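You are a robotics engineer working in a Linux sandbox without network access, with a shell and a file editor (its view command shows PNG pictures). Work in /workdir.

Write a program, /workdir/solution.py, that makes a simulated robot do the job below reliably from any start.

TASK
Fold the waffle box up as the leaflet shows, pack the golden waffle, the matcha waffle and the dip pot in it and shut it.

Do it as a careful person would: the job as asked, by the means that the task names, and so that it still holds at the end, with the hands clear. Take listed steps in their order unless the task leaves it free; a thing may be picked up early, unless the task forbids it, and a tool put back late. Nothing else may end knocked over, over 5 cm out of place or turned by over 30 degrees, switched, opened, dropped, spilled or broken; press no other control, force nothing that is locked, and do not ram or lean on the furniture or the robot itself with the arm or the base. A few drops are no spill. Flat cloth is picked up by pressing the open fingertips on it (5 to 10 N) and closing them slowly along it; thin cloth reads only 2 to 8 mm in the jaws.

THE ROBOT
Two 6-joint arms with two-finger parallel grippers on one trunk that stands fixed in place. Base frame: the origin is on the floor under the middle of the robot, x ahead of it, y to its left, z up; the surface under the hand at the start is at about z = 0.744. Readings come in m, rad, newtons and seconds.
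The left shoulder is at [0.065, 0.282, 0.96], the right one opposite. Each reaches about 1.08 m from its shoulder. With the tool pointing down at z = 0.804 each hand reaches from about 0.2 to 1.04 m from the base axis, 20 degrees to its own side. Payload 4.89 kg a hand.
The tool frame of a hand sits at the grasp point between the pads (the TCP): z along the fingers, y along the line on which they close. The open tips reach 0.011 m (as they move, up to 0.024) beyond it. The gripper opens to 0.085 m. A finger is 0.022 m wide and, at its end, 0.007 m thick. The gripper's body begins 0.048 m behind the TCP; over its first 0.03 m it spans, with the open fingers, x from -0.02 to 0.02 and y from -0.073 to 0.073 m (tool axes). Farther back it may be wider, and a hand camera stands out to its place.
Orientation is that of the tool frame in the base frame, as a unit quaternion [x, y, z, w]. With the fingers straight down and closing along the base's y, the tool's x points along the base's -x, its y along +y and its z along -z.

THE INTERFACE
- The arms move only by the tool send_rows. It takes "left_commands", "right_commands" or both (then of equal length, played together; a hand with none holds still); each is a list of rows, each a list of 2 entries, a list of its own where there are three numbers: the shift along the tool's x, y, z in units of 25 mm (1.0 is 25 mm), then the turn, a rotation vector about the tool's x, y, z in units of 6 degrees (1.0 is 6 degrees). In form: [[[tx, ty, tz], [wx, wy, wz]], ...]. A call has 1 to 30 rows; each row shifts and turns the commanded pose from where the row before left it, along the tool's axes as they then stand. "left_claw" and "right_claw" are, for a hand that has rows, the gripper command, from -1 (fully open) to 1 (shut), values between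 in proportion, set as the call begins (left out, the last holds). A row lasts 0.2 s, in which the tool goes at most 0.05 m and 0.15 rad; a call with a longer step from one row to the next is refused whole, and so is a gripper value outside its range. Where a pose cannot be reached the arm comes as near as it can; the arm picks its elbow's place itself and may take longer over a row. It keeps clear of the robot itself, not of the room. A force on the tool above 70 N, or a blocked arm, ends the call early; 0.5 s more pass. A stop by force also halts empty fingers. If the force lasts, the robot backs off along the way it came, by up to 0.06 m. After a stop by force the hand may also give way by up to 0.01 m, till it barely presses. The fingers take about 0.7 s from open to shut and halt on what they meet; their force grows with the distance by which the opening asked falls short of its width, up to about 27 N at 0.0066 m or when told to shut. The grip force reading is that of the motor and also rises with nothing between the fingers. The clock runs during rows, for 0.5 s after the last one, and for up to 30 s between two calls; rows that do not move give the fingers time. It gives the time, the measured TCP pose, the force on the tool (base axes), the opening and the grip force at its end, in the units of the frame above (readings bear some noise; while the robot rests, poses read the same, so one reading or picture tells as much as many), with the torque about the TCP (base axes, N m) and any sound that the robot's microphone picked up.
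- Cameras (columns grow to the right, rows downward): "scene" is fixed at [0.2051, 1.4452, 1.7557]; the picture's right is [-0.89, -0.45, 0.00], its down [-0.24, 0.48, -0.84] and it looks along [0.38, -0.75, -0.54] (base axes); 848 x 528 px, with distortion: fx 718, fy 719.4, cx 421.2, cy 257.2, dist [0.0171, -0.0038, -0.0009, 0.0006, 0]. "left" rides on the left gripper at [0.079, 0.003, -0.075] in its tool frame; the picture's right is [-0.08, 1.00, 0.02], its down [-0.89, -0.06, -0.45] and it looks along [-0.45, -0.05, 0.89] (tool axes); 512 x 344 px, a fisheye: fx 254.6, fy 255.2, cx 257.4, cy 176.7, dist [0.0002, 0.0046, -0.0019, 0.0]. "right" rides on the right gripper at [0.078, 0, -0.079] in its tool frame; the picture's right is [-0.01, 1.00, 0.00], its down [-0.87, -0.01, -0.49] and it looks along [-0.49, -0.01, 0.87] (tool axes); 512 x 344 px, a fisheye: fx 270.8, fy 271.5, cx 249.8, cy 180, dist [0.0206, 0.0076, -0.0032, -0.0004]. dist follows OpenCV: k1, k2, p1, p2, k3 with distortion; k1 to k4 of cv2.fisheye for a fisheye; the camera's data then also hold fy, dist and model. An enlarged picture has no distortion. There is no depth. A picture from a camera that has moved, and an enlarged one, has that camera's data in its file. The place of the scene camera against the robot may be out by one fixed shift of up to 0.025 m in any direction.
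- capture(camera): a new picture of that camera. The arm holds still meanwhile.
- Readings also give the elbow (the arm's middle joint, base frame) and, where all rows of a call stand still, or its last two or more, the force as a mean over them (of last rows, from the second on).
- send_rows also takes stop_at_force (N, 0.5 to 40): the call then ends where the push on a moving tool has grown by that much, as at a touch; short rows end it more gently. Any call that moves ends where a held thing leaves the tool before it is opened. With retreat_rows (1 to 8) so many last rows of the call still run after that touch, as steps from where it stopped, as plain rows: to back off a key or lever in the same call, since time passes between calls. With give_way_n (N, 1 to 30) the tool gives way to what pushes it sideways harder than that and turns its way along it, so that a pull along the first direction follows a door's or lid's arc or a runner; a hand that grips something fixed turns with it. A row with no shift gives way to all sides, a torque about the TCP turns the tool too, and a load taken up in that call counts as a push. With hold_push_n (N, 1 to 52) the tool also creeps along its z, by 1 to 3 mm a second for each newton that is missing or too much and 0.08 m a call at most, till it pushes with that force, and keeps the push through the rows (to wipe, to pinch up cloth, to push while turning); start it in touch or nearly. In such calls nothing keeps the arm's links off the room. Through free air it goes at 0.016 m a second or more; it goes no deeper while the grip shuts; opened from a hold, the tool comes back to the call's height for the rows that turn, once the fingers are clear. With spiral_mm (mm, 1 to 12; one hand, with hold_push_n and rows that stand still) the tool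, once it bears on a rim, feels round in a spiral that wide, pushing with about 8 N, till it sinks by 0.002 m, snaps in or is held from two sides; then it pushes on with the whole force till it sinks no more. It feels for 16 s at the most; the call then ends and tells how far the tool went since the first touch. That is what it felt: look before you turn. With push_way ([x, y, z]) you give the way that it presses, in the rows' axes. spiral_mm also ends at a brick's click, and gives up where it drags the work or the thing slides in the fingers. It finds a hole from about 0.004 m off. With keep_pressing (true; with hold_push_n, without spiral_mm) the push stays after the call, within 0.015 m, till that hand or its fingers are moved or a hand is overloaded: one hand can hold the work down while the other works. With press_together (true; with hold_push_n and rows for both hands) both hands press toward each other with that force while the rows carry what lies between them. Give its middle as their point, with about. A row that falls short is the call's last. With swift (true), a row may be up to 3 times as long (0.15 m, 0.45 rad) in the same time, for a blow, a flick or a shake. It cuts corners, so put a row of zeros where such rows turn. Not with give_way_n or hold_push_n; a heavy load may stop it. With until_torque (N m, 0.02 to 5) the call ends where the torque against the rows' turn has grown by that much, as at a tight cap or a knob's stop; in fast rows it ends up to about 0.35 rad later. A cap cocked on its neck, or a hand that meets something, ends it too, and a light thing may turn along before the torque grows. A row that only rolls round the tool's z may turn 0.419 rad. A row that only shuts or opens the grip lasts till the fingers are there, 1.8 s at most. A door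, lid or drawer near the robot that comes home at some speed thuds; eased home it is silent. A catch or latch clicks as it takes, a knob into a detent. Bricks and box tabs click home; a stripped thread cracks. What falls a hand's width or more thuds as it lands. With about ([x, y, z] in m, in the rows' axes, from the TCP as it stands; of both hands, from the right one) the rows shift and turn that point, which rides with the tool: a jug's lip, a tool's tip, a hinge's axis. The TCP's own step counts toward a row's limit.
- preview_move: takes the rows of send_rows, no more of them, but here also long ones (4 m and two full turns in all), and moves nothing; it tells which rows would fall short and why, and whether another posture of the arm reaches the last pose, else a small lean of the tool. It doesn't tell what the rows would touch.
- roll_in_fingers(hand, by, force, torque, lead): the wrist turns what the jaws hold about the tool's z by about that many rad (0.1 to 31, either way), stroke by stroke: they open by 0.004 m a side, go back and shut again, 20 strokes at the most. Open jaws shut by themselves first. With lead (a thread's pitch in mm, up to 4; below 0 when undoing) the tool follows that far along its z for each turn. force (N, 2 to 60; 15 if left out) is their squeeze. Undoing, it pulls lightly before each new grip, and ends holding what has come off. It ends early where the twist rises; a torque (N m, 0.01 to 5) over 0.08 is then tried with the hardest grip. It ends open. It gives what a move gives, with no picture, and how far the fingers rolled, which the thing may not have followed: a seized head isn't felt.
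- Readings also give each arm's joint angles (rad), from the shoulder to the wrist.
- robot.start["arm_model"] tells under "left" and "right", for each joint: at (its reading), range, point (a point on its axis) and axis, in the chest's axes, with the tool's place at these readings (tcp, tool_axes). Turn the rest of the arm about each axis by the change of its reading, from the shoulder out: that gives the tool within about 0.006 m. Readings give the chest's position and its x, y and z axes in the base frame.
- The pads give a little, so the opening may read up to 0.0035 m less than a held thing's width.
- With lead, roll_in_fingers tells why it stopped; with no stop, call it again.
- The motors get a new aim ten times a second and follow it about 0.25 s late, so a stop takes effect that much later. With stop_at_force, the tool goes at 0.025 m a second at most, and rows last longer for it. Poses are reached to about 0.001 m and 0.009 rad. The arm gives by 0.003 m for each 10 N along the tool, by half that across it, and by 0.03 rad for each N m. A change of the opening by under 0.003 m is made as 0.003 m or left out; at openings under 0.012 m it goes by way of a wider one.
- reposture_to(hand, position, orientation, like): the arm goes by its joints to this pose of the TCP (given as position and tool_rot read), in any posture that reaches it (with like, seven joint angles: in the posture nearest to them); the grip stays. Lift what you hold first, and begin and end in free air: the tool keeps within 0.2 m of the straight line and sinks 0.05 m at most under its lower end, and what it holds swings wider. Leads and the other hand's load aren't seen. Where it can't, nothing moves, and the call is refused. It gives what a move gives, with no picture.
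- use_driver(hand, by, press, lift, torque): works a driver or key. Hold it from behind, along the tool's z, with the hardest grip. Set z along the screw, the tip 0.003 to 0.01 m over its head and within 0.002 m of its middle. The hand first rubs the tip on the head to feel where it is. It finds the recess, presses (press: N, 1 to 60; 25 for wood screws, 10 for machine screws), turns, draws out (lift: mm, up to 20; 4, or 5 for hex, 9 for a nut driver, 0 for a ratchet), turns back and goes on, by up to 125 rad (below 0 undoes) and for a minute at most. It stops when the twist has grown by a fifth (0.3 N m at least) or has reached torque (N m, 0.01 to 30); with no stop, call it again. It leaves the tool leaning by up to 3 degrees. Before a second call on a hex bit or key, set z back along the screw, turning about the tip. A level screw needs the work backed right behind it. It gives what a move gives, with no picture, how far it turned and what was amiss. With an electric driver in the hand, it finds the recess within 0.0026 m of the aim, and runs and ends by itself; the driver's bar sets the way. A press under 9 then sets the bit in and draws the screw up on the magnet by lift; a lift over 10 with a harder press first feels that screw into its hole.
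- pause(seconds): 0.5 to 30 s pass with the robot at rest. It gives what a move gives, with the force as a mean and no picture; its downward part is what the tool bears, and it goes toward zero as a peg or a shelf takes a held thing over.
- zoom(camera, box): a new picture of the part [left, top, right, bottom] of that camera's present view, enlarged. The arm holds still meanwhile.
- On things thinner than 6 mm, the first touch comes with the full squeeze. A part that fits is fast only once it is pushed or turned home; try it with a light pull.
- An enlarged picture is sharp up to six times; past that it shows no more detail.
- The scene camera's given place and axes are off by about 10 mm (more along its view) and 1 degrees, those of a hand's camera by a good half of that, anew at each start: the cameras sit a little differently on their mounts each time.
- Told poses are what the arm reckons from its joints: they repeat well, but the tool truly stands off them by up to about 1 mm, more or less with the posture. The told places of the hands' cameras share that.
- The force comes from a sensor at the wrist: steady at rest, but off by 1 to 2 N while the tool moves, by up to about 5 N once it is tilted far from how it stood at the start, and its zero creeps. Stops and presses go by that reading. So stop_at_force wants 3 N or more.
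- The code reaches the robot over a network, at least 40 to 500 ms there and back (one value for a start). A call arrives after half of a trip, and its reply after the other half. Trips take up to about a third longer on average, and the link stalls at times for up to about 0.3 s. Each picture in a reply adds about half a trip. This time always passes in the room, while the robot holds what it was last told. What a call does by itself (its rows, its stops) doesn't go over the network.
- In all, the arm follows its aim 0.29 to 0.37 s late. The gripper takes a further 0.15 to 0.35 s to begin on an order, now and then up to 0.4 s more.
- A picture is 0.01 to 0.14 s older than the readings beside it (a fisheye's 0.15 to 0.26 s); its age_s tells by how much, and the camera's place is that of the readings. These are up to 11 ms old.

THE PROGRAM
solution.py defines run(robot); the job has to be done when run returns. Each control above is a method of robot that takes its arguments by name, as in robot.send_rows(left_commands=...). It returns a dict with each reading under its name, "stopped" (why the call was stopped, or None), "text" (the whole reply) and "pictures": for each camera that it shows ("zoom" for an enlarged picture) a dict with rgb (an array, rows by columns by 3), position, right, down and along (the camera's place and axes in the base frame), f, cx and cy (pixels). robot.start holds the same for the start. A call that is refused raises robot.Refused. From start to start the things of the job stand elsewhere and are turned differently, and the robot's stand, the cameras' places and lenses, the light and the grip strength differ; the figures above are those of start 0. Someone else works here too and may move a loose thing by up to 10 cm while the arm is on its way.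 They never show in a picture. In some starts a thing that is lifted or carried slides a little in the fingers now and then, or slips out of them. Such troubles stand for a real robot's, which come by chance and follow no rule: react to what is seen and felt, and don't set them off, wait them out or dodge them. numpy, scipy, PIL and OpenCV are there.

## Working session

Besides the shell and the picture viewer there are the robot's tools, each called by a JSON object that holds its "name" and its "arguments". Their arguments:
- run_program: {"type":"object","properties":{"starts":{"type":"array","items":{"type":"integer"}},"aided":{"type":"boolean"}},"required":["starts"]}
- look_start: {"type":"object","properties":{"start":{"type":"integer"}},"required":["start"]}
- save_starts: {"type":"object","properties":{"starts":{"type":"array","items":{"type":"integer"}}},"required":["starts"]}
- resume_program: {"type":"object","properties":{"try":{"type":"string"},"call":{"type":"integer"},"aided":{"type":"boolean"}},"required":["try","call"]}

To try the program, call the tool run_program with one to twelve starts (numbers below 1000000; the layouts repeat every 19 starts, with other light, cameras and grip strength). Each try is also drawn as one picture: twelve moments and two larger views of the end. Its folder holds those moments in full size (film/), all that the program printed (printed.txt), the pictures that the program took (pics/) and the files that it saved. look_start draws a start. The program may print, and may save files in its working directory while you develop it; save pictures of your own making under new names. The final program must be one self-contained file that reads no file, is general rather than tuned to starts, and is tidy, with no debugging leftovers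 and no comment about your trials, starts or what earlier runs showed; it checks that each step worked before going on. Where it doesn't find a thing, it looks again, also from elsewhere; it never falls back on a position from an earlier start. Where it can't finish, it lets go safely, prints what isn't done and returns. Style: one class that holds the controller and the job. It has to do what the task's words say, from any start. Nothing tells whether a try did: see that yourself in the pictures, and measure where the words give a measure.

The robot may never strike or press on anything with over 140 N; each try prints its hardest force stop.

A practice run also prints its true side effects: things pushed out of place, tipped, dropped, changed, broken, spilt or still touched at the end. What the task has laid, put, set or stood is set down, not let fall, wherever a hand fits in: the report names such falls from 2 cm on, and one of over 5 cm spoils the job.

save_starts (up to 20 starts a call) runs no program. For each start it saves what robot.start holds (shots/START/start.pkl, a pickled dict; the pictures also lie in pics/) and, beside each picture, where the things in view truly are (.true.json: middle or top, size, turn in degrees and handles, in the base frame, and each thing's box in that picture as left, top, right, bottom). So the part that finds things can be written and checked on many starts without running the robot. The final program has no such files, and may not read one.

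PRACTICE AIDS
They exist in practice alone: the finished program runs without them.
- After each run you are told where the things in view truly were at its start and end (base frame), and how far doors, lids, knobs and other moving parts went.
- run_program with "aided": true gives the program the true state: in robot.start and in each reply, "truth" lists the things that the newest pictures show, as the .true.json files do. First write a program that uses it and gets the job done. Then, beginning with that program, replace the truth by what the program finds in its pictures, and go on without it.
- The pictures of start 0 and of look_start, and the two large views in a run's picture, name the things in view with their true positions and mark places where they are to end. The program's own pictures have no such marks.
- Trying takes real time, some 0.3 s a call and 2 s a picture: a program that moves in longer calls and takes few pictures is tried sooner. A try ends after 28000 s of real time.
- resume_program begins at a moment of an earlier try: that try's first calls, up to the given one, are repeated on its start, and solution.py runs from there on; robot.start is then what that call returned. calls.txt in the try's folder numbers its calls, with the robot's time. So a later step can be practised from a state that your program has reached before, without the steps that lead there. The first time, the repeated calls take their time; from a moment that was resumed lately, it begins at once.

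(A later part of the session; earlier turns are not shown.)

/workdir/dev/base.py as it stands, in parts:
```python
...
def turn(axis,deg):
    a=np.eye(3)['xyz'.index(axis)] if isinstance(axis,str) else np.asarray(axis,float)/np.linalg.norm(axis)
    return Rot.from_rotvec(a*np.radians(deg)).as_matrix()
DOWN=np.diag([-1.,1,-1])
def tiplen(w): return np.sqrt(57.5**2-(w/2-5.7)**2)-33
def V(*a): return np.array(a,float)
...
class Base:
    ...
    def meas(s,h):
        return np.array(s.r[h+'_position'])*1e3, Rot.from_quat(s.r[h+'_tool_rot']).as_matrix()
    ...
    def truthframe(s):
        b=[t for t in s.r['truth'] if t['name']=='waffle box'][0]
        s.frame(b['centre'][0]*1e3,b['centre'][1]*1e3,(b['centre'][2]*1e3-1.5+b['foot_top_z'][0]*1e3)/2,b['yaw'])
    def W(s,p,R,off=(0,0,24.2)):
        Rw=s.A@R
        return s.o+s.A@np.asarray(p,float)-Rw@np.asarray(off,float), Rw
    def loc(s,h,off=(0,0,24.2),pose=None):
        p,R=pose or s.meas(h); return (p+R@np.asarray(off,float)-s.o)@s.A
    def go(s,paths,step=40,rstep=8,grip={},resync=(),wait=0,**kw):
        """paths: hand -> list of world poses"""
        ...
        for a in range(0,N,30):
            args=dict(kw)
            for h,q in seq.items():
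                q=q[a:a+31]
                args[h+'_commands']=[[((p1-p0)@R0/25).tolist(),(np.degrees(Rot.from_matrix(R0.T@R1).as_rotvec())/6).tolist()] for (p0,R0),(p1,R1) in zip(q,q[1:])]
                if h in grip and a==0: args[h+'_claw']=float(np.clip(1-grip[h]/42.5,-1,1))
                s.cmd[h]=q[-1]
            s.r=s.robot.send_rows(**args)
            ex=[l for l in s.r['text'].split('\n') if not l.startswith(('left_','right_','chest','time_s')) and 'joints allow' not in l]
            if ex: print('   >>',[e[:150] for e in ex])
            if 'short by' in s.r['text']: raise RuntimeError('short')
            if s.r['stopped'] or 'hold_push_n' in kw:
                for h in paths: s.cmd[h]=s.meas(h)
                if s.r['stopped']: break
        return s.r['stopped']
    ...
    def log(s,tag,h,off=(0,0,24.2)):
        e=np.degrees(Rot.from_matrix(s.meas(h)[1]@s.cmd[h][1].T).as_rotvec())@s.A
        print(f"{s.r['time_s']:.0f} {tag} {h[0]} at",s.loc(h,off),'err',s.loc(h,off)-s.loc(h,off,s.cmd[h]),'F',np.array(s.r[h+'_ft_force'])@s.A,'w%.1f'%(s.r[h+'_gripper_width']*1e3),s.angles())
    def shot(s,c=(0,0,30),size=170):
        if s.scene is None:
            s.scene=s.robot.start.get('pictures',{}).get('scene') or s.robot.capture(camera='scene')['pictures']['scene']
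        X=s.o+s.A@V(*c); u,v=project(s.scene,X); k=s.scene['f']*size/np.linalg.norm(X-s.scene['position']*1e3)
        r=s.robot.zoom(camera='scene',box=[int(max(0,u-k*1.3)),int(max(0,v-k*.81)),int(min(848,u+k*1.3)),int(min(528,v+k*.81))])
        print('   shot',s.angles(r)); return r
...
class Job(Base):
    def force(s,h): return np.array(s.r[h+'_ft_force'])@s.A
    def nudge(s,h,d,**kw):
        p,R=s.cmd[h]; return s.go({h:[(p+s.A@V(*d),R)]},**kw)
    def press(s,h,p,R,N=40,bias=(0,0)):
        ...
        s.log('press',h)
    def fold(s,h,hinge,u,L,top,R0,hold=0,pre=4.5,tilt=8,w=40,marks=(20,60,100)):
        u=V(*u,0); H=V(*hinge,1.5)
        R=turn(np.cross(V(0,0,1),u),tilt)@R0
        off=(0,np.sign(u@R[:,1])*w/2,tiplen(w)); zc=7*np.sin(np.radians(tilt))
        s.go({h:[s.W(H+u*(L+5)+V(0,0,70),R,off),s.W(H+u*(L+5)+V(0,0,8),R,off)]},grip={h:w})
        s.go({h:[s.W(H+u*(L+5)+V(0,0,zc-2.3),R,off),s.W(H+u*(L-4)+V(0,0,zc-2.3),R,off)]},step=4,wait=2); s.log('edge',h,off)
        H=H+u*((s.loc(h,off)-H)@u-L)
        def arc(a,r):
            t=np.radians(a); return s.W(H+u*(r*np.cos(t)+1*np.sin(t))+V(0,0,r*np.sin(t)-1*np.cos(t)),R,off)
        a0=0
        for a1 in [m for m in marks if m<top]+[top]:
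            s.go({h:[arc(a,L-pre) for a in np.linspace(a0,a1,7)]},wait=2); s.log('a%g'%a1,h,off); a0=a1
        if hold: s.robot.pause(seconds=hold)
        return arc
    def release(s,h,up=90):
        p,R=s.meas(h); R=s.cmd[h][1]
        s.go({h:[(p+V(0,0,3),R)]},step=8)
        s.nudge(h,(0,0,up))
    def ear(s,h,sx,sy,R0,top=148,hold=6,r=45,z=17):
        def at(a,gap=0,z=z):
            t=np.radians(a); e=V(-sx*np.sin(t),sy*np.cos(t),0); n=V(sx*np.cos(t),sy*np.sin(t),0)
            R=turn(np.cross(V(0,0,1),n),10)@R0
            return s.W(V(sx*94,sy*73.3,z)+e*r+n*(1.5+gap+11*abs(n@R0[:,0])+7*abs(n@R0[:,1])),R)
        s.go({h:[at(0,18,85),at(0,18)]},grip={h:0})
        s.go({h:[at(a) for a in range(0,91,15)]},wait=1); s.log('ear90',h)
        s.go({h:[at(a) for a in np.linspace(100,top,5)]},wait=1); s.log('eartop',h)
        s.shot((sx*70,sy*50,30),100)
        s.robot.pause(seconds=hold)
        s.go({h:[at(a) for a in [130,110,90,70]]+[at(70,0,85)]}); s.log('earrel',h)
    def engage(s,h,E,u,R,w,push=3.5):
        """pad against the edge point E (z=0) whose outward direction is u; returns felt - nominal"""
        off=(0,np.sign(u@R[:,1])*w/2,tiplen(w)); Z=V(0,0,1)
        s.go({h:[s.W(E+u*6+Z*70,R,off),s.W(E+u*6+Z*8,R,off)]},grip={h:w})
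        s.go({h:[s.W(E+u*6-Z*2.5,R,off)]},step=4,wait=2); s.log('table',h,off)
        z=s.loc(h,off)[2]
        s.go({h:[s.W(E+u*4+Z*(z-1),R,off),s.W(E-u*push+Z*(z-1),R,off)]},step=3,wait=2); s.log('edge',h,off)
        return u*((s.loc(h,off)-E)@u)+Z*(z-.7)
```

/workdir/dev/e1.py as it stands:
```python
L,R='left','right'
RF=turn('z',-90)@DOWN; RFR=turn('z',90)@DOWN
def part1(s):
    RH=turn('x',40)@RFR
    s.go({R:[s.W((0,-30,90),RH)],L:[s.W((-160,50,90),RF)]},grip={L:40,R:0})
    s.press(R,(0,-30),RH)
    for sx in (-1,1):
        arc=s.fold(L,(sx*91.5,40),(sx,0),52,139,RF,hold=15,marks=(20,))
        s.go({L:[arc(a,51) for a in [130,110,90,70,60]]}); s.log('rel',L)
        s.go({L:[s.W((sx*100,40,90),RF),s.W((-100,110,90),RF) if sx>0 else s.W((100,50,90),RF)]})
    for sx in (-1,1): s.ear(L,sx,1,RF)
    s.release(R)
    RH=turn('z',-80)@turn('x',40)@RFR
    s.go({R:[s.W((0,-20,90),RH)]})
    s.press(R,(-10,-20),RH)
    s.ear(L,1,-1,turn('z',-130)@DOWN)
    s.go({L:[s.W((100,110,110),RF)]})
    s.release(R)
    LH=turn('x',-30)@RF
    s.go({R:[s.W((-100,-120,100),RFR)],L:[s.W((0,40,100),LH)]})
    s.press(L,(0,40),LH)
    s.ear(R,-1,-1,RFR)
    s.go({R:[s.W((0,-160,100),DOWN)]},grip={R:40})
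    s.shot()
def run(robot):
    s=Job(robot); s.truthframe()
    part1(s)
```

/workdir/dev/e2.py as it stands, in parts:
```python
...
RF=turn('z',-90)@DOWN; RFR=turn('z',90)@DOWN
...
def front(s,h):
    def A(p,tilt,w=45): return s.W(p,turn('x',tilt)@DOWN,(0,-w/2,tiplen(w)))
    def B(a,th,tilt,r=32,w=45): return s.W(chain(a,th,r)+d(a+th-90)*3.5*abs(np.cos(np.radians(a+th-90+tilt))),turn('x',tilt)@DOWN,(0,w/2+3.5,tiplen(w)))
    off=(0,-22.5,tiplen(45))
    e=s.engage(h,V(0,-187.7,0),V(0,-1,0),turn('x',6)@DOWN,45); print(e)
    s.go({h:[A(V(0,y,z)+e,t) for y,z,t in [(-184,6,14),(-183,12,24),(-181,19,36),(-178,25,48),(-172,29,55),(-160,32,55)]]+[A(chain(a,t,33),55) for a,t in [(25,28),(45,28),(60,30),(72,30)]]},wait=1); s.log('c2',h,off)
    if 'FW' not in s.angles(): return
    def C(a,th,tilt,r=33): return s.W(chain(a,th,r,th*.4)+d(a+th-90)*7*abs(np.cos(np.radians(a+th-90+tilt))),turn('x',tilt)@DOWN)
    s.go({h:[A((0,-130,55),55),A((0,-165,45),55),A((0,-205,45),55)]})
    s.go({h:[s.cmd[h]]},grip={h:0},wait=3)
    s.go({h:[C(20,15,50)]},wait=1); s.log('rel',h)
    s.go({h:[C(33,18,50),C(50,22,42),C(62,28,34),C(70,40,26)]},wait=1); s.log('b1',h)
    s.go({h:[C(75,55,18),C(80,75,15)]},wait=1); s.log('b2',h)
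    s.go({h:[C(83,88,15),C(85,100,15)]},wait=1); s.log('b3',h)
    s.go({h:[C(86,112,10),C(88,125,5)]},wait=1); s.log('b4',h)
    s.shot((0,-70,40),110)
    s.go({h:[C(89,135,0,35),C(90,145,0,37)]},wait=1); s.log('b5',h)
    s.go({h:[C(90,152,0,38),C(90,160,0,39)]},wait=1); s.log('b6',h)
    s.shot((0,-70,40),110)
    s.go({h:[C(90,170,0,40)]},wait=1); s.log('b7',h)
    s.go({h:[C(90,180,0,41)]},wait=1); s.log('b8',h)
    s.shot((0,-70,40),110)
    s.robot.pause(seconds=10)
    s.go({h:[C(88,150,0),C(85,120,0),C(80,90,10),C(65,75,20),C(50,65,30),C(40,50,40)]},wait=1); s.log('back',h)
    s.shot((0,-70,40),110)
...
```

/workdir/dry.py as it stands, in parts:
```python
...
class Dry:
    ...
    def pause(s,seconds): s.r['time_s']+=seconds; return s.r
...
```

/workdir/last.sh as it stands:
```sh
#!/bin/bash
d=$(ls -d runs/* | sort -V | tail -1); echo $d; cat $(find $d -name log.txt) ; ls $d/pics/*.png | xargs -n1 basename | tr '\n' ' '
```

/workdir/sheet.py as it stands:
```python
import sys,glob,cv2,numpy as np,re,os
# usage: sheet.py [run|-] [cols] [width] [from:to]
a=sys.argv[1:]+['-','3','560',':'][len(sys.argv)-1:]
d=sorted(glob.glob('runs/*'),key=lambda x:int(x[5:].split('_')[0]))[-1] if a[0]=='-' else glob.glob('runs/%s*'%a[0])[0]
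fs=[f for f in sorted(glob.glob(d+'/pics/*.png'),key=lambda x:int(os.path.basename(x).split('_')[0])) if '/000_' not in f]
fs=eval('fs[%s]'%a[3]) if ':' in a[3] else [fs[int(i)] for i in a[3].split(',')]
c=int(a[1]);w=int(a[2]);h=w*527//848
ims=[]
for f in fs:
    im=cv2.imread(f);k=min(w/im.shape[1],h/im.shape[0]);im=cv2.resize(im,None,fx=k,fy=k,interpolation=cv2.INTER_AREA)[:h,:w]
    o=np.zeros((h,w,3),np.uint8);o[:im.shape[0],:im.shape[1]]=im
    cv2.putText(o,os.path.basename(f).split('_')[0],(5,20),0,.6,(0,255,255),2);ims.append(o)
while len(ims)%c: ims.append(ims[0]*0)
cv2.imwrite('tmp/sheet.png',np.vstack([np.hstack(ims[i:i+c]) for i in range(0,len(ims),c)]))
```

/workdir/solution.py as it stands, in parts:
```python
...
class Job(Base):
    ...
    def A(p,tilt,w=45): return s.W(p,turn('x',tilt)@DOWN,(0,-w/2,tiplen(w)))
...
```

```bash
cd /workdir
python3 - <<'E'
s=open('/workdir/dev/base.py').read()
a=s.index("    def fold("); b=s.index("    def release(")
s=s[:a]+"""    def fold(s,h,hinge,u,L,top,R0,hold=0,pre=4.5,tilt=6,w=45,r1=42):
        u=V(*u,0); H=V(*hinge,1.5)
        R=turn(np.cross(V(0,0,1),u),tilt)@R0
        off=(0,np.sign(u@R[:,1])*w/2,tiplen(w))
        H=H+s.engage(h,V(*hinge,0)+u*L,u,R,w,4)
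        def arc(a,r):
            t=np.radians(a); return s.W(H+u*(r*np.cos(t)+1.5*np.sin(t))+V(0,0,r*np.sin(t)-(1 if a<90 else 1.5)*np.cos(t)),R,off)
        s.go({h:[arc(a,L-pre) for a in np.linspace(0,20,5)]},wait=2); s.log('a20',h,off)
        s.go({h:[arc(a,np.interp(a,[80,105],[L-pre,r1])) for a in np.linspace(30,top,13)]},wait=2)
        aim=top
        for i in range(3):
            q=s.loc(h,off)-H; a=np.degrees(np.arctan2(q[2],q@u)+1.5/r1); s.log('top %.1f'%a,h,off)
            if abs(a-top)<1 or i==2: break
            aim+=(top-a)*1.3; s.go({h:[arc(aim,r1)]},wait=2)
        if hold: s.r=s.robot.pause(seconds=hold); s.log('held',h,off)
        return arc
"""+s[b:]
s=s.replace("s.go({h:[at(0,18,85),at(0,18)]},grip={h:0})","s.go({h:[at(-30,18,85),at(-30,18)]},grip={h:0})").replace("range(0,91,15)","range(-30,91,15)").replace("V(sx*94,sy*73.3,z)","V(sx*91.5,sy*73.3,z)").replace("        s.shot((sx*70,sy*50,30),100)\n","")
open('/workdir/dev/base.py','w').write(s)
s=open('/workdir/dev/e1.py').read()
s=s.replace("52,139,RF,hold=15,marks=(20,))","52,153,RF,hold=15)").replace("arc(a,51) for a in [130,110,90,70,60]","arc(a,48) for a in [140,125,110,95,80,65]").replace("(sx*100,40,90)","(sx*110,40,90)")
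s=s[:s.index("def run")]
open('/workdir/dev/e1.py','w').write(s)
s=open('/workdir/dev/e2.py').read()
for k in 'b4','b5','b6','b7': s=s.replace("s.log('%s',h)\n"%k,"s.log('%s',h)\n    if s.force(h)[2]>25: return\n"%k)
s=s[:s.index("def run")]
open('/workdir/dev/e2.py','w').write(s)
E
cat > dev/r.py <<'E'
def run(robot):
    s=Job(robot); s.truthframe()
    part1(s); s.truthframe(); front(s,R)
E
cat dev/base.py dev/e1.py dev/e2.py dev/r.py > solution.py; python3 dry.py 9
```

```text
160 c2 r at [  0.  -87.9  91.3] err [ 0.
```

{"name": "run_program", "arguments": {"starts": [9], "aided": true}}

```text
start 9: the program ran to its end; ended at 181 s after 64 calls; force stops 2, the hardest at 75 N; side effects: waffle box right side is still touched; waffle box hangs over the edge; picture: runs/018_start9/film.png
truly, at the start (base frame, m): waffle box middle [0.703, 0.255, 0.742], turned 20.0 degrees; golden waffle middle [1.013, -0.119, 0.751], turned -70.0 degrees; waffle box inside top [0.703, 0.257, 0.744], turned 20.0 degrees; matcha waffle middle [0.846, -0.094, 0.751], turned 73.0 degrees; dip pot middle [0.951, 0.035, 0.752], turned 44.0 degrees; waffle box left lid wing middle [0.532, 0.41, 0.742], turned to 0.0 degrees (shut 90.0, open 0.0); waffle box left back ear middle [0.557, 0.311, 0.742], turned to 0.0 degrees (shut 90.0, open 0.0); waffle box lid middle [0.634, 0.444, 0.742], turned to 0.0 degrees (shut 90.0, open 0.0); waffle box back wall middle [0.667, 0.352, 0.742], turned to -0.0 degrees (shut 90.0, open 0.0); waffle box left side middle [0.592, 0.215, 0.742], turned to -0.0 degrees (shut 90.0, open 0.0); waffle box lid flap middle [0.601, 0.532, 0.742], turned to 0.0 degrees (shut 90.0, open 0.0); waffle box right lid wing middle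 [0.733, 0.484, 0.742], turned to 0.0 degrees (shut 90.0, open 0.0); waffle box right back ear middle [0.778, 0.392, 0.742], turned to 0.0 degrees (shut 90.0, open 0.0); waffle box right side middle [0.814, 0.296, 0.742], turned to -0.0 degrees (shut 90.0, open 0.0); waffle box left front ear middle [0.628, 0.118, 0.742], turned to -0.0 degrees (shut 90.0, open 0.0); waffle box front wall middle [0.739, 0.158, 0.742], turned to -0.0 degrees (shut 90.0, open 0.0)
truly, at the end (base frame, m): waffle box middle [0.649, 0.225, 0.742], turned 35.0 degrees; golden waffle middle [1.013, -0.119, 0.751], turned -70.0 degrees; waffle box inside top [0.648, 0.226, 0.744], turned 35.0 degrees; matcha waffle middle [0.846, -0.094, 0.751], turned 73.0 degrees; dip pot middle [0.951, 0.035, 0.752], turned 44.0 degrees; waffle box right back ear middle [0.665, 0.349, 0.775], turned to 47.0 degrees (shut 90.0, open 0.0); waffle box right side middle [0.734, 0.284, 0.766], turned to 64.3 degrees (shut 90.0, open 0.0); waffle box back wall middle [0.59, 0.31, 0.742], turned to 0.0 degrees (shut 90.0, open 0.0); waffle box front wall middle [0.708, 0.14, 0.742], turned to 0.1 degrees (shut 90.0, open 0.0); waffle box wall top middle [0.725, 0.116, 0.742], turned to 0.3 degrees (shut 90.0, open 0.0); waffle box right front ear middle [0.784, 0.196, 0.771], turned to 20.6 degrees (shut 90.0, open 0.0); waffle box inner wall middle [0.742, 0.092, 0.743], turned to 0.0 degrees (shut 90.0, open 0.0); waffle box right lid wing middle [0.621, 0.454, 0.742], turned to 0.3 degrees (shut 90.0, open 0.0); waffle box lid middle [0.534, 0.39, 0.742], turned to -0.0 degrees (shut 90.0, open 0.0); waffle box left front ear middle [0.611, 0.073, 0.743], turned to 0.6 degrees (shut 90.0, open 0.0); waffle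 box left side middle [0.552, 0.158, 0.742], turned to 0.3 degrees (shut 90.0, open 0.0)
truly, parts that move: waffle box left lid wing turns from 90 (shut) to 0 (open) degrees: 0 at the start, 0 to 0 on the way, 0 at the end; waffle box left back ear turns from 90 (shut) to 0 (open) degrees: 0 at the start, 0 to 0.3 on the way, 0.3 at the end; waffle box lid turns from 90 (shut) to 0 (open) degrees: 0 at the start, 0 to 12.3 on the way, -0 at the end; waffle box back wall turns from 90 (shut) to 0 (open) degrees: -0 at the start, -16.5 to -0 on the way, 0 at the end; waffle box left side turns from 90 (shut) to 0 (open) degrees: -0 at the start, -0 to 0.4 on the way, 0.3 at the end; waffle box lid flap turns from 90 (shut) to 0 (open) degrees: 0 at the start, 0 to 0 on the way, 0 at the end; waffle box right lid wing turns from 90 (shut) to 0 (open) degrees: 0 at the start, 0 to 0.3 on the way, 0.3 at the end; waffle box right back ear turns from 90 (shut) to 0 (open) degrees: 0 at the start, -72.1 to 47.9 on the way, 47 at the end
```

```bash
cd /workdir && ./last.sh | sed 's/box\[.*t0//' && python3 sheet.py - 3 560
```

```text
runs/018_start9
10 press r at [ -0.3 -29.9   8.1] err [ 4.3 -0.2 22.4] F [-1.9  1.  39.3] w0.0 
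14 table l at [-149.8   39.7   -2.4] err [-0.3 -0.3  0.1] F [0.  0.4 0.2] w45.1 
16 edge l at [-146.6   39.8   -3.3] err [-7.1 -0.2  0.1] F [-19.5  -0.    4.4] w47.2 
19 a20 l at [-139.9   40.2   14.1] err [-0.1  0.2  0.4] F [ 0.7 -0.2 -0.7] w45.1 
22 top 153.8 l at [-58.2  39.8  18. ] err [-0.3 -0.2 -0.8] F [0.7 0.3 0.1] w45.1 
38 held l at [-58.2  39.8  18. ] err [-0.3 -0.2 -0.8] F [0.9 0.1 0. ] w45.1 
40 rel l at [-94.   40.2  41.6] err [-0.3  0.2 -0. ] F [ 0.3  0.8 -0.4] w45.1 
46 table l at [149.8  39.8  -0.6] err [ 0.3 -0.2  1.9] F [-0.2 -0.2  4.3] w45.1 
48 edge l at [143.3  40.3  -0.6] err [3.8 0.3 1. ] F [11.1  0.5  0.2] w46.1 
50 a20 l at [140.3  40.5  16.7] err [3.9 0.5 1.2] F [10.1 -0.1 -1.4] w46.1  RS=19.1
54 top 144.7 l at [57.3 39.7 26.2] err [ 2.8 -0.3  5.6] F [ 3.9  0.2 11.5] w45.6  RS=142.7 RBE=-16.4 RFE=-16.5
55 top 151.0 l at [55.8 39.7 21.6] err [ 4.4 -0.3  8.3] F [ 6.5  0.4 16.2] w46.1  RS=149.5 RBE=-36.1 RFE=-36.2
57 top 159.5 l at [52.5 39.8 16.3] err [ 1.7 -0.2  4.9] F [ 3.1 -0.5 10.9] w45.6  RS=158.3 RBE=-69.2 RFE=-69.2
72 held l at [52.3 39.8 15.9] err [ 1.6 -0.2  4.4] F [ 3.  -0.3 10.1] w45.6  RS=158.9 RBE=-72.1 RFE=-72.1
74 rel l at [89.5 40.3 42.7] err [-0.8  0.3 -0.8] F [-0.2 -1.  -0.6] w45.1  RS=95 RBE=-40.9 RFE=-40.9
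81 ear90 l at [-46.8  85.7  16.3] err [-0.3 -0.1 -0.7] F [-0.5  0.4 -0.7] w0.0  RS=95 RFE=-40.9
83 eartop l at [-57.   42.4  16.2] err [-0.6  0.2 -0.8] F [ 0.2 -0.1 -0.6] w0.0  RS=95 RFE=-40.9 RBE=-40.9
92 earrel l at [-55.  102.2  84.3] err [-0.9  0.2 -0.7] F [ 0.   0.4 -1.1] w0.0  RS=95 RFE=-40.9
97 ear90 l at [ 55.1 103.9  25.5] err [ 8.6 18.1  8.5] F [18.4 47.8 14.8] w0.0 box[-6.6 -9.3  7.2] y25 t4 RBE=35.3 FW=4.2 BW=-16.5 RS=114.8 RFE=-40.8 L=12.3 LFE=4
   >> ['stops so far: 1, the hardest at 75 N', 'stopped in row 4 (left hand): the force on the tool passed its limit at 75 N (the readings are from after the stop); the commanded pose is now the mea']
98 eartop l at [54.4 92.9 25.6] err [0. 0. 0.] F [-0.4  0.8 -0.7] w3.2  RBE=47.9 RS=91.6 RFE=-40.4 LFE=1.1
   >> ['stops so far: 1, the hardest at 75 N']
107 earrel l at [ 54.7 104.5  86.4] err [0.6 2.4 1.4] F [-0.7  0.5 -0.7] w0.0  RS=91.7 RBE=47.3 RFE=-40.4 BW=-0.6 LFE=1
   >> ['stops so far: 1, the hardest at 75 N']
   >> ['stops so far: 1, the hardest at 75 N']
   >> ['stops so far: 1, the hardest at 75 N']
   >> ['stops so far: 1, the hardest at 75 N']
   >> ['stops so far: 1, the hardest at 75 N']
   >> ['stops so far: 1, the hardest at 75 N']
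   >> ['stops so far: 1, the hardest at 75 N']
119 press r at [-10.2 -36.7   8.3] err [  3.3 -13.8  45.4] F [-5.3 -3.6 33.6] w0.0  RBE=47.3 RS=91.7 RFE=-40.4 LFE=1
   >> ['stops so far: 1, the hardest at 75 N']
   >> ['stops so far: 1, the hardest at 75 N']
124 ear90 l at [ 55.3 -93.7  20.7] err [ 8.8 -6.   3.7] F [ 29.7 -25.9  -5.2] w1.3  RFE=46.2 RS=92.7 RBE=47.2 LFE=0.9
   >> ['stops so far: 1, the hardest at 75 N']
126 eartop l at [ 57.8 -49.9  22.7] err [ 2.1 -7.3  5.7] F [ 12.2 -27.9   3.8] w0.0  RFE=51.7 RS=92.5 RBE=47.1 LFE=0.7
   >> ['stops so far: 1, the hardest at 75 N']
135 earrel l at [ 53.7 -98.1  85.8] err [0.  2.9 0.8] F [ 1.1 -1.  -1.4] w0.0  RS=92.6 RFE=20.8 RBE=47.1 LFE=0.7
   >> ['stops so far: 1, the hardest at 75 N']
   >> ['stops so far: 1, the hardest at 75 N']
   >> ['stops so far: 1, the hardest at 75 N']
   >> ['stops so far: 1, the hardest at 75 N']
   >> ['stops so far: 1, the hardest at 75 N']
   >> ['stops so far: 2, the hardest at 75 N', 'stopped in row 9 (left hand): the force on the tool passed its limit at 74 N (the readings are from after the stop); the commanded pose is now the mea']
   >> ['stops so far: 2, the hardest at 75 N']
   >> ['stops so far: 2, the hardest at 75 N']
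150 press l at [12.6 47.6 14.1] err [ 4.   0.7 17.9] F [ 0.3  3.  40.7] w0.3  RBE=47 RS=67.7 RFE=20.6 LFE=0.6
   >> ['stops so far: 2, the hardest at 75 N']
   >> ['stops so far: 2, the hardest at 75 N']
155 ear90 r at [ -43.8 -100.8   42.8] err [  2.7 -15.   25.8] F [-0.4 -0.2  0.7] w0.0  RBE=47 RS=67 RFE=20.6 LFE=0.6
   >> ['stops so far: 2, the hardest at 75 N']
158 eartop r at [-53.5 -57.2  41.7] err [  2.9 -15.   24.7] F [-0.3  0.5  0.6] w0.0  RBE=47 RS=66.7 RFE=20.6 LFE=0.6
   >> ['stops so far: 2, the hardest at 75 N']
167 earrel r at [ -51.8 -116.4  110.2] err [  2.3 -14.3  25.2] F [-0.5  0.2  0.1] w0.0  RBE=47 RS=65.8 RFE=20.6 LFE=0.6
   >> ['stops so far: 2, the hardest at 75 N']
   shot  RBE=47 RS=65.4 RFE=20.6
   >> ['stops so far: 2, the hardest at 75 N']
   >> ['stops so far: 2, the hardest at 75 N']
174 table r at [  -1.6 -208.7   23.1] err [ -1.6 -15.   25.6] F [0.3 0.1 0.5] w44.8  RBE=47 RS=65.2 RFE=20.6 LFE=0.6
   >> ['stops so far: 2, the hardest at 75 N']
177 edge r at [  -0.8 -198.8   47.7] err [ -0.8 -14.6  25.6] F [-0.2 -0.1  0.2] w44.8  RBE=47 RS=64.9 RFE=20.6 LFE=0.6
[  0.  -11.1  22.4]
   >> ['stops so far: 2, the hardest at 75 N']
181 c2 r at [  -0.8 -102.5  115.8] err [ -0.8 -14.6  24.5] F [-2.1  1.   0.3] w44.8  RBE=47 RS=64.3 RFE=20.6 LFE=0.6
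000_left.png 000_right.png 000_scene.png 079_zoom.png 
```

View /workdir/tmp/sheet.png

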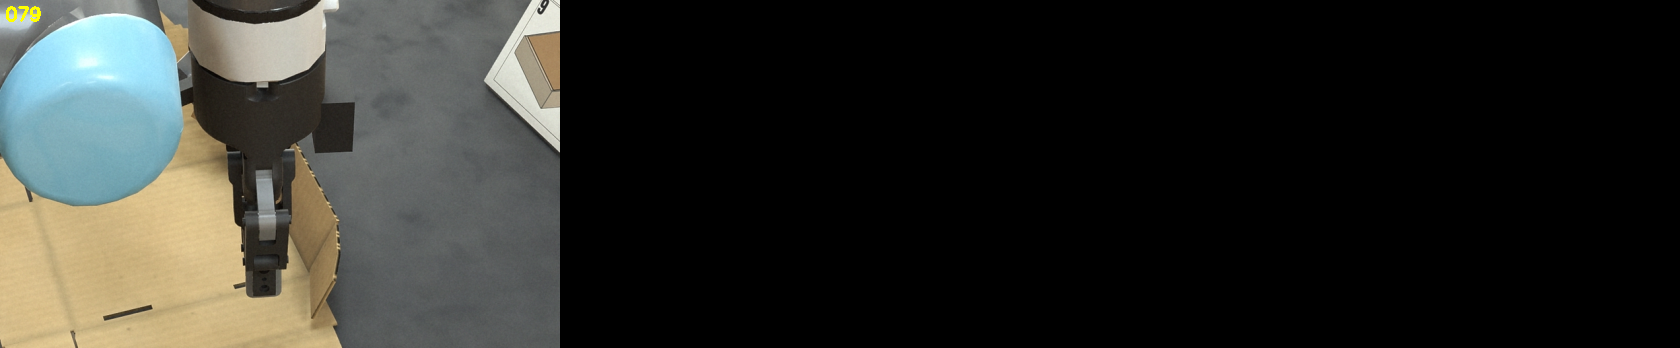

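```bash
cd /workdir
python3 - <<'E'
s=open('/workdir/dev/base.py').read()
s=s.replace("z=s.loc(h,off)[2]\n","z=s.loc(h,off)[2]\n        if s.force(h)[2]<2: z=.8; s.go({h:[s.W(E+u*6+Z*1,R,off)]})\n").replace("+Z*(z-.7)","+Z*(min(z,-.6)-.7)")
s=s.replace("'time_s'))","'time_s','stops so'))").replace("            if 'short by' in s.r['text']:","            if 'short by' in s.r['text'] or 'limit' in str(s.r['stopped']):")
a=s.index("        aim=top\n"); b=s.index("        if hold: s.r=")
s=s[:a]+"        s.log('top',h,off); s.off=off\n"+s[b:]
open('/workdir/dev/base.py','w').write(s)
E
cat > dev/e3.py <<'E'
L,R='left','right'
RF=turn('z',-90)@DOWN; RFR=turn('z',90)@DOWN
def run(robot):
    s=Job(robot); s.truthframe()
    RH=turn('x',40)@RFR
    s.go({R:[s.W((0,-30,90),RH)],L:[s.W((-160,50,90),RF)]},grip={L:40,R:0})
    s.press(R,(0,-30),RH)
    for sx in (-1,1):
        arc=s.fold(L,(sx*91.5,40),(sx,0),52,105,RF)
        def stroke(top,dwell=0):
            up=[120,135,148,160,168,top]
            s.go({L:[arc(a,42) for a in [105]+up+[top]*dwell+[160,140,120,100,80,65]]},wait=2); s.log('stroke %g %d'%(top,dwell),L,s.off)
        stroke(176 if sx<0 else 182)
        s.r=robot.pause(seconds=10); s.log('later',L,s.off)
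        for dw in (0,0,3): stroke(176 if sx<0 else 182,dw)
        for a in (75,62,50,38):
            p,Rr=arc(90,42); u=s.A@V(sx,0,0); t=np.radians(a)
            q=p+u*(45+3+42*np.cos(t))+V(0,0,42*np.sin(t)-42)
            s.go({L:[(p+u*40,Rr),(q,Rr)]},step=10,wait=1); s.log('out%d'%a,L,s.off)
            if sx>0: robot.pause(seconds=10)
            s.go({L:[(p+u*40,Rr),(p+u*25,Rr)]},step=10,wait=1); s.log('  rest',L,s.off)
        s.nudge(L,(0,0,50))
E
cat dev/base.py dev/e3.py > solution.py; python3 dry.py 9; python3 dry.py 11
```

```text
160   rest l at [114.   40.   42.2] err 
160   rest l at [114.   40.   42.2] err 
```

{"name": "run_program", "arguments": {"starts": [9,28], "aided": true}}

```text
start 9: the program ran to its end; ended at 169 s after 48 calls; force stops 0; side effects: waffle box is still touched; picture: runs/019_start9/film.png
truly, at the start (base frame, m): waffle box middle [0.703, 0.255, 0.742], turned 20.0 degrees; golden waffle middle [1.013, -0.119, 0.751], turned -70.0 degrees; waffle box inside top [0.703, 0.257, 0.744], turned 20.0 degrees; matcha waffle middle [0.846, -0.094, 0.751], turned 73.0 degrees; dip pot middle [0.951, 0.035, 0.752], turned 44.0 degrees; waffle box left lid wing middle [0.532, 0.41, 0.742], turned to 0.0 degrees (shut 90.0, open 0.0); waffle box left back ear middle [0.557, 0.311, 0.742], turned to 0.0 degrees (shut 90.0, open 0.0); waffle box lid middle [0.634, 0.444, 0.742], turned to 0.0 degrees (shut 90.0, open 0.0); waffle box back wall middle [0.667, 0.352, 0.742], turned to -0.0 degrees (shut 90.0, open 0.0); waffle box left side middle [0.592, 0.215, 0.742], turned to -0.0 degrees (shut 90.0, open 0.0); waffle box lid flap middle [0.601, 0.532, 0.742], turned to 0.0 degrees (shut 90.0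, open 0.0); waffle box right lid wing middle [0.733, 0.484, 0.742], turned to 0.0 degrees (shut 90.0, open 0.0); waffle box right back ear middle [0.778, 0.392, 0.742], turned to 0.0 degrees (shut 90.0, open 0.0); waffle box right side middle [0.814, 0.296, 0.742], turned to -0.0 degrees (shut 90.0, open 0.0); waffle box left front ear middle [0.628, 0.118, 0.742], turned to -0.0 degrees (shut 90.0, open 0.0); waffle box front wall middle [0.739, 0.158, 0.742], turned to -0.0 degrees (shut 90.0, open 0.0)
truly, at the end (base frame, m): waffle box middle [0.699, 0.255, 0.742], turned 22.0 degrees; golden waffle middle [1.013, -0.119, 0.751], turned -70.0 degrees; waffle box inside top [0.698, 0.256, 0.744], turned 22.0 degrees; matcha waffle middle [0.846, -0.094, 0.751], turned 73.0 degrees; dip pot middle [0.951, 0.035, 0.752], turned 44.0 degrees; waffle box front wall middle [0.738, 0.159, 0.742], turned to 0.6 degrees (shut 90.0, open 0.0); waffle box wall top middle [0.75, 0.132, 0.743], turned to -0.0 degrees (shut 90.0, open 0.0); waffle box left side middle [0.609, 0.218, 0.768], turned to 77.9 degrees (shut 90.0, open 0.0); waffle box inner wall middle [0.761, 0.104, 0.743], turned to -0.0 degrees (shut 90.0, open 0.0); waffle box right side middle [0.808, 0.3, 0.742], turned to 0.1 degrees (shut 90.0, open 0.0); waffle box left front ear middle [0.633, 0.121, 0.765], turned to -31.0 degrees (shut 90.0, open 0.0); waffle box right front ear middle [0.847, 0.205, 0.743], turned to 0.6 degrees (shut 90.0, open 0.0); waffle box right back ear middle [0.769, 0.395, 0.743], turned to 0.6 degrees (shut 90.0, open 0.0); waffle box back wall middle [0.66, 0.35, 0.742], turned to 0.0 degrees (shut 90.0, open 0.0); waffle box left back ear middle [0.561, 0.307, 0.766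], turned to -21.8 degrees (shut 90.0, open 0.0); waffle box right lid wing middle [0.72, 0.485, 0.742], turned to 0.4 degrees (shut 90.0, open 0.0)
truly, parts that move: waffle box left lid wing turns from 90 (shut) to 0 (open) degrees: 0 at the start, 0 to 0 on the way, 0 at the end; waffle box left back ear turns from 90 (shut) to 0 (open) degrees: 0 at the start, -35.4 to 0 on the way, -21.8 at the end; waffle box lid turns from 90 (shut) to 0 (open) degrees: 0 at the start, 0 to 0 on the way, -0 at the end; waffle box back wall turns from 90 (shut) to 0 (open) degrees: -0 at the start, -1 to 0.9 on the way, 0 at the end; waffle box left side turns from 90 (shut) to 0 (open) degrees: -0 at the start, -0 to 101.7 on the way, 77.9 at the end; waffle box lid flap turns from 90 (shut) to 0 (open) degrees: 0 at the start, 0 to 0 on the way, 0 at the end; waffle box right lid wing turns from 90 (shut) to 0 (open) degrees: 0 at the start, 0 to 0.4 on the way, 0.4 at the end; waffle box right back ear turns from 90 (shut) to 0 (open) degrees: 0 at the start, 0 to 0.6 on the way, 0.6 at the end

start 28: the program ran to its end; ended at 165 s after 48 calls; force stops 0; side effects: waffle box is still touched; picture: runs/019_start28/film.png
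truly, at the start (base frame, m): waffle box middle [0.703, 0.255, 0.742], turned 20.0 degrees; golden waffle middle [1.013, -0.119, 0.751], turned -70.0 degrees; waffle box inside top [0.703, 0.257, 0.744], turned 20.0 degrees; matcha waffle middle [0.846, -0.094, 0.751], turned 73.0 degrees; dip pot middle [0.951, 0.035, 0.752], turned 44.0 degrees; waffle box left lid wing middle [0.532, 0.41, 0.742], turned to 0.0 degrees (shut 90.0, open 0.0); waffle box lid middle [0.634, 0.444, 0.742], turned to 0.0 degrees (shut 90.0, open 0.0); waffle box left back ear middle [0.557, 0.311, 0.742], turned to 0.0 degrees (shut 90.0, open 0.0); waffle box back wall middle [0.667, 0.352, 0.742], turned to -0.0 degrees (shut 90.0, open 0.0); waffle box lid flap middle [0.601, 0.532, 0.742], turned to 0.0 degrees (shut 90.0, open 0.0); waffle box right lid wing middle [0.733, 0.484, 0.742], turned to 0.0 degrees (shut 90.0, open 0.0); waffle box left side middle [0.592, 0.215, 0.742], turned to -0.0 degrees (shut 90.0, open 0.0); waffle box right back ear middle [0.778, 0.392, 0.742], turned to 0.0 degrees (shut 90.0, open 0.0); waffle box right side middle [0.814, 0.296, 0.742], turned to -0.0 degrees (shut 90.0, open 0.0); waffle box left front ear middle [0.628, 0.118, 0.742], turned to -0.0 degrees (shut 90.0, open 0.0); waffle box front wall middle [0.739, 0.158, 0.742], turned to -0.0 degrees (shut 90.0, open 0.0)
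truly, at the end (base frame, m): waffle box middle [0.702, 0.256, 0.742], turned 21.0 degrees; golden waffle middle [1.013, -0.119, 0.751], turned -70.0 degrees; waffle box inside top [0.702, 0.257, 0.744], turned 21.0 degrees; matcha waffle middle [0.846, -0.094, 0.751], turned 73.0 degrees; dip pot middle [0.951, 0.035, 0.752], turned 44.0 degrees; waffle box front wall middle [0.74, 0.16, 0.742], turned to 0.0 degrees (shut 90.0, open 0.0); waffle box wall top middle [0.751, 0.132, 0.742], turned to -0.0 degrees (shut 90.0, open 0.0); waffle box right side middle [0.798, 0.293, 0.766], turned to 64.7 degrees (shut 90.0, open 0.0); waffle box left side middle [0.612, 0.22, 0.768], turned to 78.5 degrees (shut 90.0, open 0.0); waffle box right back ear middle [0.765, 0.39, 0.764], turned to -9.1 degrees (shut 90.0, open 0.0); waffle box inner wall middle [0.762, 0.104, 0.742], turned to -0.0 degrees (shut 90.0, open 0.0); waffle box right front ear middle [0.839, 0.2, 0.764], turned to -9.1 degrees (shut 90.0, open 0.0); waffle box left front ear middle [0.633, 0.124, 0.765], turned to -34.7 degrees (shut 90.0, open 0.0); waffle box back wall middle [0.665, 0.352, 0.742], turned to 0.0 degrees (shut 90.0, open 0.0); waffle box left back ear middle [0.565, 0.309, 0.766], turned to -23.1 degrees (shut 90.0, open 0.0); waffle box right lid wing middle [0.727, 0.485, 0.742], turned to 0.4 degrees (shut 90.0, open 0.0)
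truly, parts that move: waffle box left lid wing turns from 90 (shut) to 0 (open) degrees: 0 at the start, 0 to 0 on the way, 0 at the end; waffle box lid turns from 90 (shut) to 0 (open) degrees: 0 at the start, 0 to 0 on the way, -0 at the end; waffle box left back ear turns from 90 (shut) to 0 (open) degrees: 0 at the start, -39 to 0 on the way, -23.1 at the end; waffle box back wall turns from 90 (shut) to 0 (open) degrees: -0 at the start, -0 to 1 on the way, 0 at the end; waffle box lid flap turns from 90 (shut) to 0 (open) degrees: 0 at the start, 0 to 0 on the way, 0 at the end; waffle box right lid wing turns from 90 (shut) to 0 (open) degrees: 0 at the start, 0 to 0.4 on the way, 0.4 at the end; waffle box left side turns from 90 (shut) to 0 (open) degrees: -0 at the start, -0 to 100.4 on the way, 78.5 at the end; waffle box right back ear turns from 90 (shut) to 0 (open) degrees: 0 at the start, -38.3 to 0.9 on the way, -9.1 at the end
```

```bash
cd /workdir && for d in runs/019*; do echo $d; cat $(find $d -name log.txt) | sed 's/box\[.*t0//; s/ l at.*F \[/ F[/; s/[LR]BE=[-0-9.]* *//g; s/w4[0-9.]*//'; done
```

```text
runs/019_start28
10 press r at [  0.2 -30.4   9. ] err [ 4.8 -0.9 22.1] F [-1.5  1.3 38.6] w0.0 
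14 table F[-1.  -0.5  2. ]  
17 edge F[-8.1  0.9  4.5]  
19 a20 F[-8.7  3.7 -1.7]   LS=14.7
22 top F[-3.   1.1  2.6]   LS=100.4
26 stroke 176 0 F[ 0.2 -0.4  0.3]   LS=81.9 LFE=-34.9
37 later F[ 0.4 -0.   0.4]   LS=81.9 LFE=-34.9
40 stroke 176 0 F[ 0.5 -0.4  0.2]   LS=83 LFE=-36
44 stroke 176 0 F[ 0.4  0.1 -0.2]   LS=85.4 LFE=-36.9
49 stroke 176 3 F[ 0.8 -0.2  0.3]   LS=88.8 LFE=-39.1
51 out75 F[ 8.  -1.7 -0.9]   LS=77.2 LFE=-38.2
52   rest F[-0.4 -0.2  0.3]   LS=77.6 LFE=-38.2
54 out62 F[12.2  0.4  2.1]   LS=71.8 LFE=-37.1
56   rest F[ 0.4  0.1 -0.1]   LS=77.9 LFE=-37.5
58 out50 F[13.8 -0.3  7.8]  box[-6.6  2.4  3.2] y21 t1 LS=65.1 LFE=-35.1 RS=1
60   rest F[-0.3 -0.1  0.1]   LS=77.9 LFE=-36.3 RS=1
63 out38 F[14.9  1.6 12.3]  box[-8.8  2.1  3.2] y22 t1 LS=60.9 LFE=-32.8 RS=1 BW=1 
65   rest F[-0.3 -0.3  0.3]   LS=77.6 LFE=-34.7 RS=1 
70 table F[-0.1  0.6  4.6]   RS=1 LS=77.8 LFE=-34.7 
72 edge F[3.2 0.6 2.3]   RS=1 LS=77.8 LFE=-34.7 
74 a20 F[ 8.7  0.8 -1.9]   RS=17.8 LS=77.8 LFE=-34.7 
78 top F[3.1 0.7 3. ]   RS=100 LS=77.8 LFE=-34.7 
82 stroke 182 0 F[-0.7  0.2  0.2]   RS=81.8 LS=77.9 LFE=-34.7 RFE=-34.5 
93 later F[-0.4  0.3  0.5]   RS=81.8 LS=77.9 LFE=-34.7 RFE=-34.5 
96 stroke 182 0 F[0.2 0.2 0.5]   RS=82.3 LS=77.9 LFE=-34.7 RFE=-35.5 
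100 stroke 182 0 F[-0.1  0.4 -0.2]   RS=84.5 LS=77.9 RFE=-36.2 LFE=-34.7 
104 stroke 182 3 F[-0.2  0.6  0.1]   RS=88.1 LS=77.9 RFE=-38.3 LFE=-34.7 
106 out75 F[-1.6  0.8  0.8]   RS=72 LS=78.5 RFE=-13.9 LFE=-34.7 
119   rest F[-0.1  0.6  0.3]   RS=76.9 LS=78.5 RFE=-19.9 LFE=-34.7 
121 out62 F[-0.8  0.3  0.6]   RS=59.8 LS=78.5 RFE=-7.3 LFE=-34.7 
133   rest F[0.3 0.6 0. ]   RS=73.2 LS=78.5 RFE=-15 LFE=-34.7 
135 out50 F[-0.8  1.   0.5]   RS=49.6 LS=78.5 LFE=-34.7 RFE=-4.8 
148   rest F[0.5 0.6 0.2]   RS=71.9 LS=78.5 RFE=-13.7 LFE=-34.7 
150 out38 F[-0.7 -0.2  0.7]   RS=38.7 LS=78.5 LFE=-34.7 RFE=-3.1 
163   rest F[1.  0.6 0.4]   RS=64.6 LS=78.5 RFE=-9.1 LFE=-34.7 
runs/019_start9
10 press r at [ -0.5 -30.5   8.2] err [ 4.3 -0.2 22.1] F [-1.9  0.9 39.4] w0.0 
14 table F[ 0.5  0.2 -0.2]  
17 edge F[-7.5  1.3  0.6]  
19 a20 F[-8.7  2.  -0.7]   LS=16.2
23 top F[-1.6  1.   3.2]   LS=101.7
27 stroke 176 0 F[ 1.4  0.3 -0.2]   LS=73.2 LFE=-11.1
38 later F[ 1.4  0.1 -0.3]   LS=73.2 LFE=-11.1
42 stroke 176 0 F[ 0.3  0.3 -0.7]   LS=77.4 LFE=-16.6
45 stroke 176 0 F[ 0.5 -0.1 -0.1]   LS=80.4 LFE=-20
50 stroke 176 3 F[ 0.3 -0.  -0.8]   LS=85.1 LFE=-35.4
52 out75 F[13.2 -6.2 -1.1]  box[-0.9  0.3  2.2] y21 t1 LS=75.7 FW=0.7 LFE=-35.9 RFE=0.6 BW=-1
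54   rest F[ 0.8  0.9 -0.3]   LS=81.2 FW=0.7 LFE=-35.8 RFE=0.6
56 out62 F[15.7 -6.3  4.2]  box[-3.2  0.1  3.2] y22 t1 FW=0.7 LS=69.6 LFE=-37.2 RS=0.9 RFE=0.6 BW=-0.8
58   rest F[ 0.1 -0.   0.3]   LS=79.7 FW=0.7 LFE=-35.9 RS=0.9 RFE=0.6
60 out50 F[15.3 -5.7  8.2]  box[-6.3  0.2  3.2] y23 t1 FW=0.7 LS=64.5 LFE=-37.8 RS=1.3 RFE=0.6
62   rest F[ 0.6  0.4 -0.7]   LS=76.8 FW=0.7 LFE=-35.9 RS=1.3 RFE=0.6
64 out38 F[17.4  4.5 11.7]  box[-8.2  0.9  4.2] y23 t1 FW=0.7 LS=58.2 LFE=-33.2 RS=1.4 RFE=0.6 BW=0.9 
67   rest F[-0.1  0.4 -0.4]   LS=75.6 FW=0.6 LFE=-31 RS=1.3 RFE=0.6 
73 table F[0.  0.4 3.2]   RS=1.3 FW=0.6 LS=75.9 LFE=-31 RFE=0.6 
75 edge F[ 0.9 -1.2  1.6]   RS=1.3 FW=0.6 LS=76 LFE=-31 RFE=0.6 
78 a20 F[ 1.1  0.  -0.5]   FW=0.6 LS=76.1 LFE=-31 RFE=0.6 
81 top F[ 0.6 -0.2 -0.3]   FW=0.6 LS=76.3 LFE=-31 RFE=0.6 
85 stroke 182 0 F[ 0.1 -0.  -1.1]   FW=0.6 LS=76.4 LFE=-31 RFE=0.6 
96 later F[-0.  -0.1 -1. ]   FW=0.6 LS=76.7 LFE=-31 RFE=0.6 
100 stroke 182 0 F[ 0.7 -0.9 -0.3]   FW=0.6 LS=76.8 LFE=-31 RFE=0.6 
104 stroke 182 0 F[ 0.1 -0.4 -0.8]   FW=0.6 LS=76.9 LFE=-31 RFE=0.6 
108 stroke 182 3 F[ 0.4 -0.5 -0.6]   FW=0.6 LS=77 LFE=-31 RFE=0.6 
110 out75 F[-0.1 -0.2 -0.4]   FW=0.6 LS=77 LFE=-31 RFE=0.6 
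122   rest F[ 0.9 -0.1 -0.9]   FW=0.6 LS=77.3 LFE=-31 RFE=0.6 
124 out62 F[-0.4 -1.   0.1]   FW=0.6 LS=77.3 LFE=-31 RFE=0.6 
137   rest F[ 0.2 -0.6 -0.7]   FW=0.6 LS=77.5 LFE=-31 RFE=0.6 
139 out50 F[ 1.  -0.6 -1. ]   FW=0.6 LS=77.5 LFE=-31 RFE=0.6 
152   rest F[ 1.1 -0.4 -0.9]   FW=0.6 LS=77.7 LFE=-31 RFE=0.6 
155 out38 F[ 0.2 -0.6  0.1]   FW=0.6 LS=77.7 LFE=-31 RFE=0.6 
168   rest F[ 0.4 -1.1 -1.5]   FW=0.6 LS=77.8 LFE=-31 RFE=0.6 
```

```bash
cd /workdir
python3 - <<'E'
s=open('/workdir/dev/e2.py').read()
a=s.index("    s.go({h:[C(83,88,15)"); 
s=s[:a]+"""    s.go({h:[C(80,90,15),C(78,102,10)]},wait=1); s.log('b3',h)
    for a,t,r in ((72,112,33),(72,120,33),(76,126,34),(80,132,36),(84,140,38),(86,150,40),(88,160,41),(90,170,41),(90,180,41)):
        s.go({h:[C(a,t,5,r)]},step=5,wait=1); s.log('c%d'%t,h)
        if s.force(h)[2]>40: break
    s.shot((0,-70,40),110)
"""
open('/workdir/dev/e2.py','w').write(s)
E
cat > dev/r.py <<'E'
def run(robot):
    s=Job(robot); s.truthframe()
    s.cmd[R]=s.W((0,-160,100),DOWN); s.cmd[R]=(s.meas(R)[0],s.cmd[R][1])
    front(s,R)
E
cat dev/base.py dev/e2.py dev/r.py > solution.py
```

```text
(no output)
```

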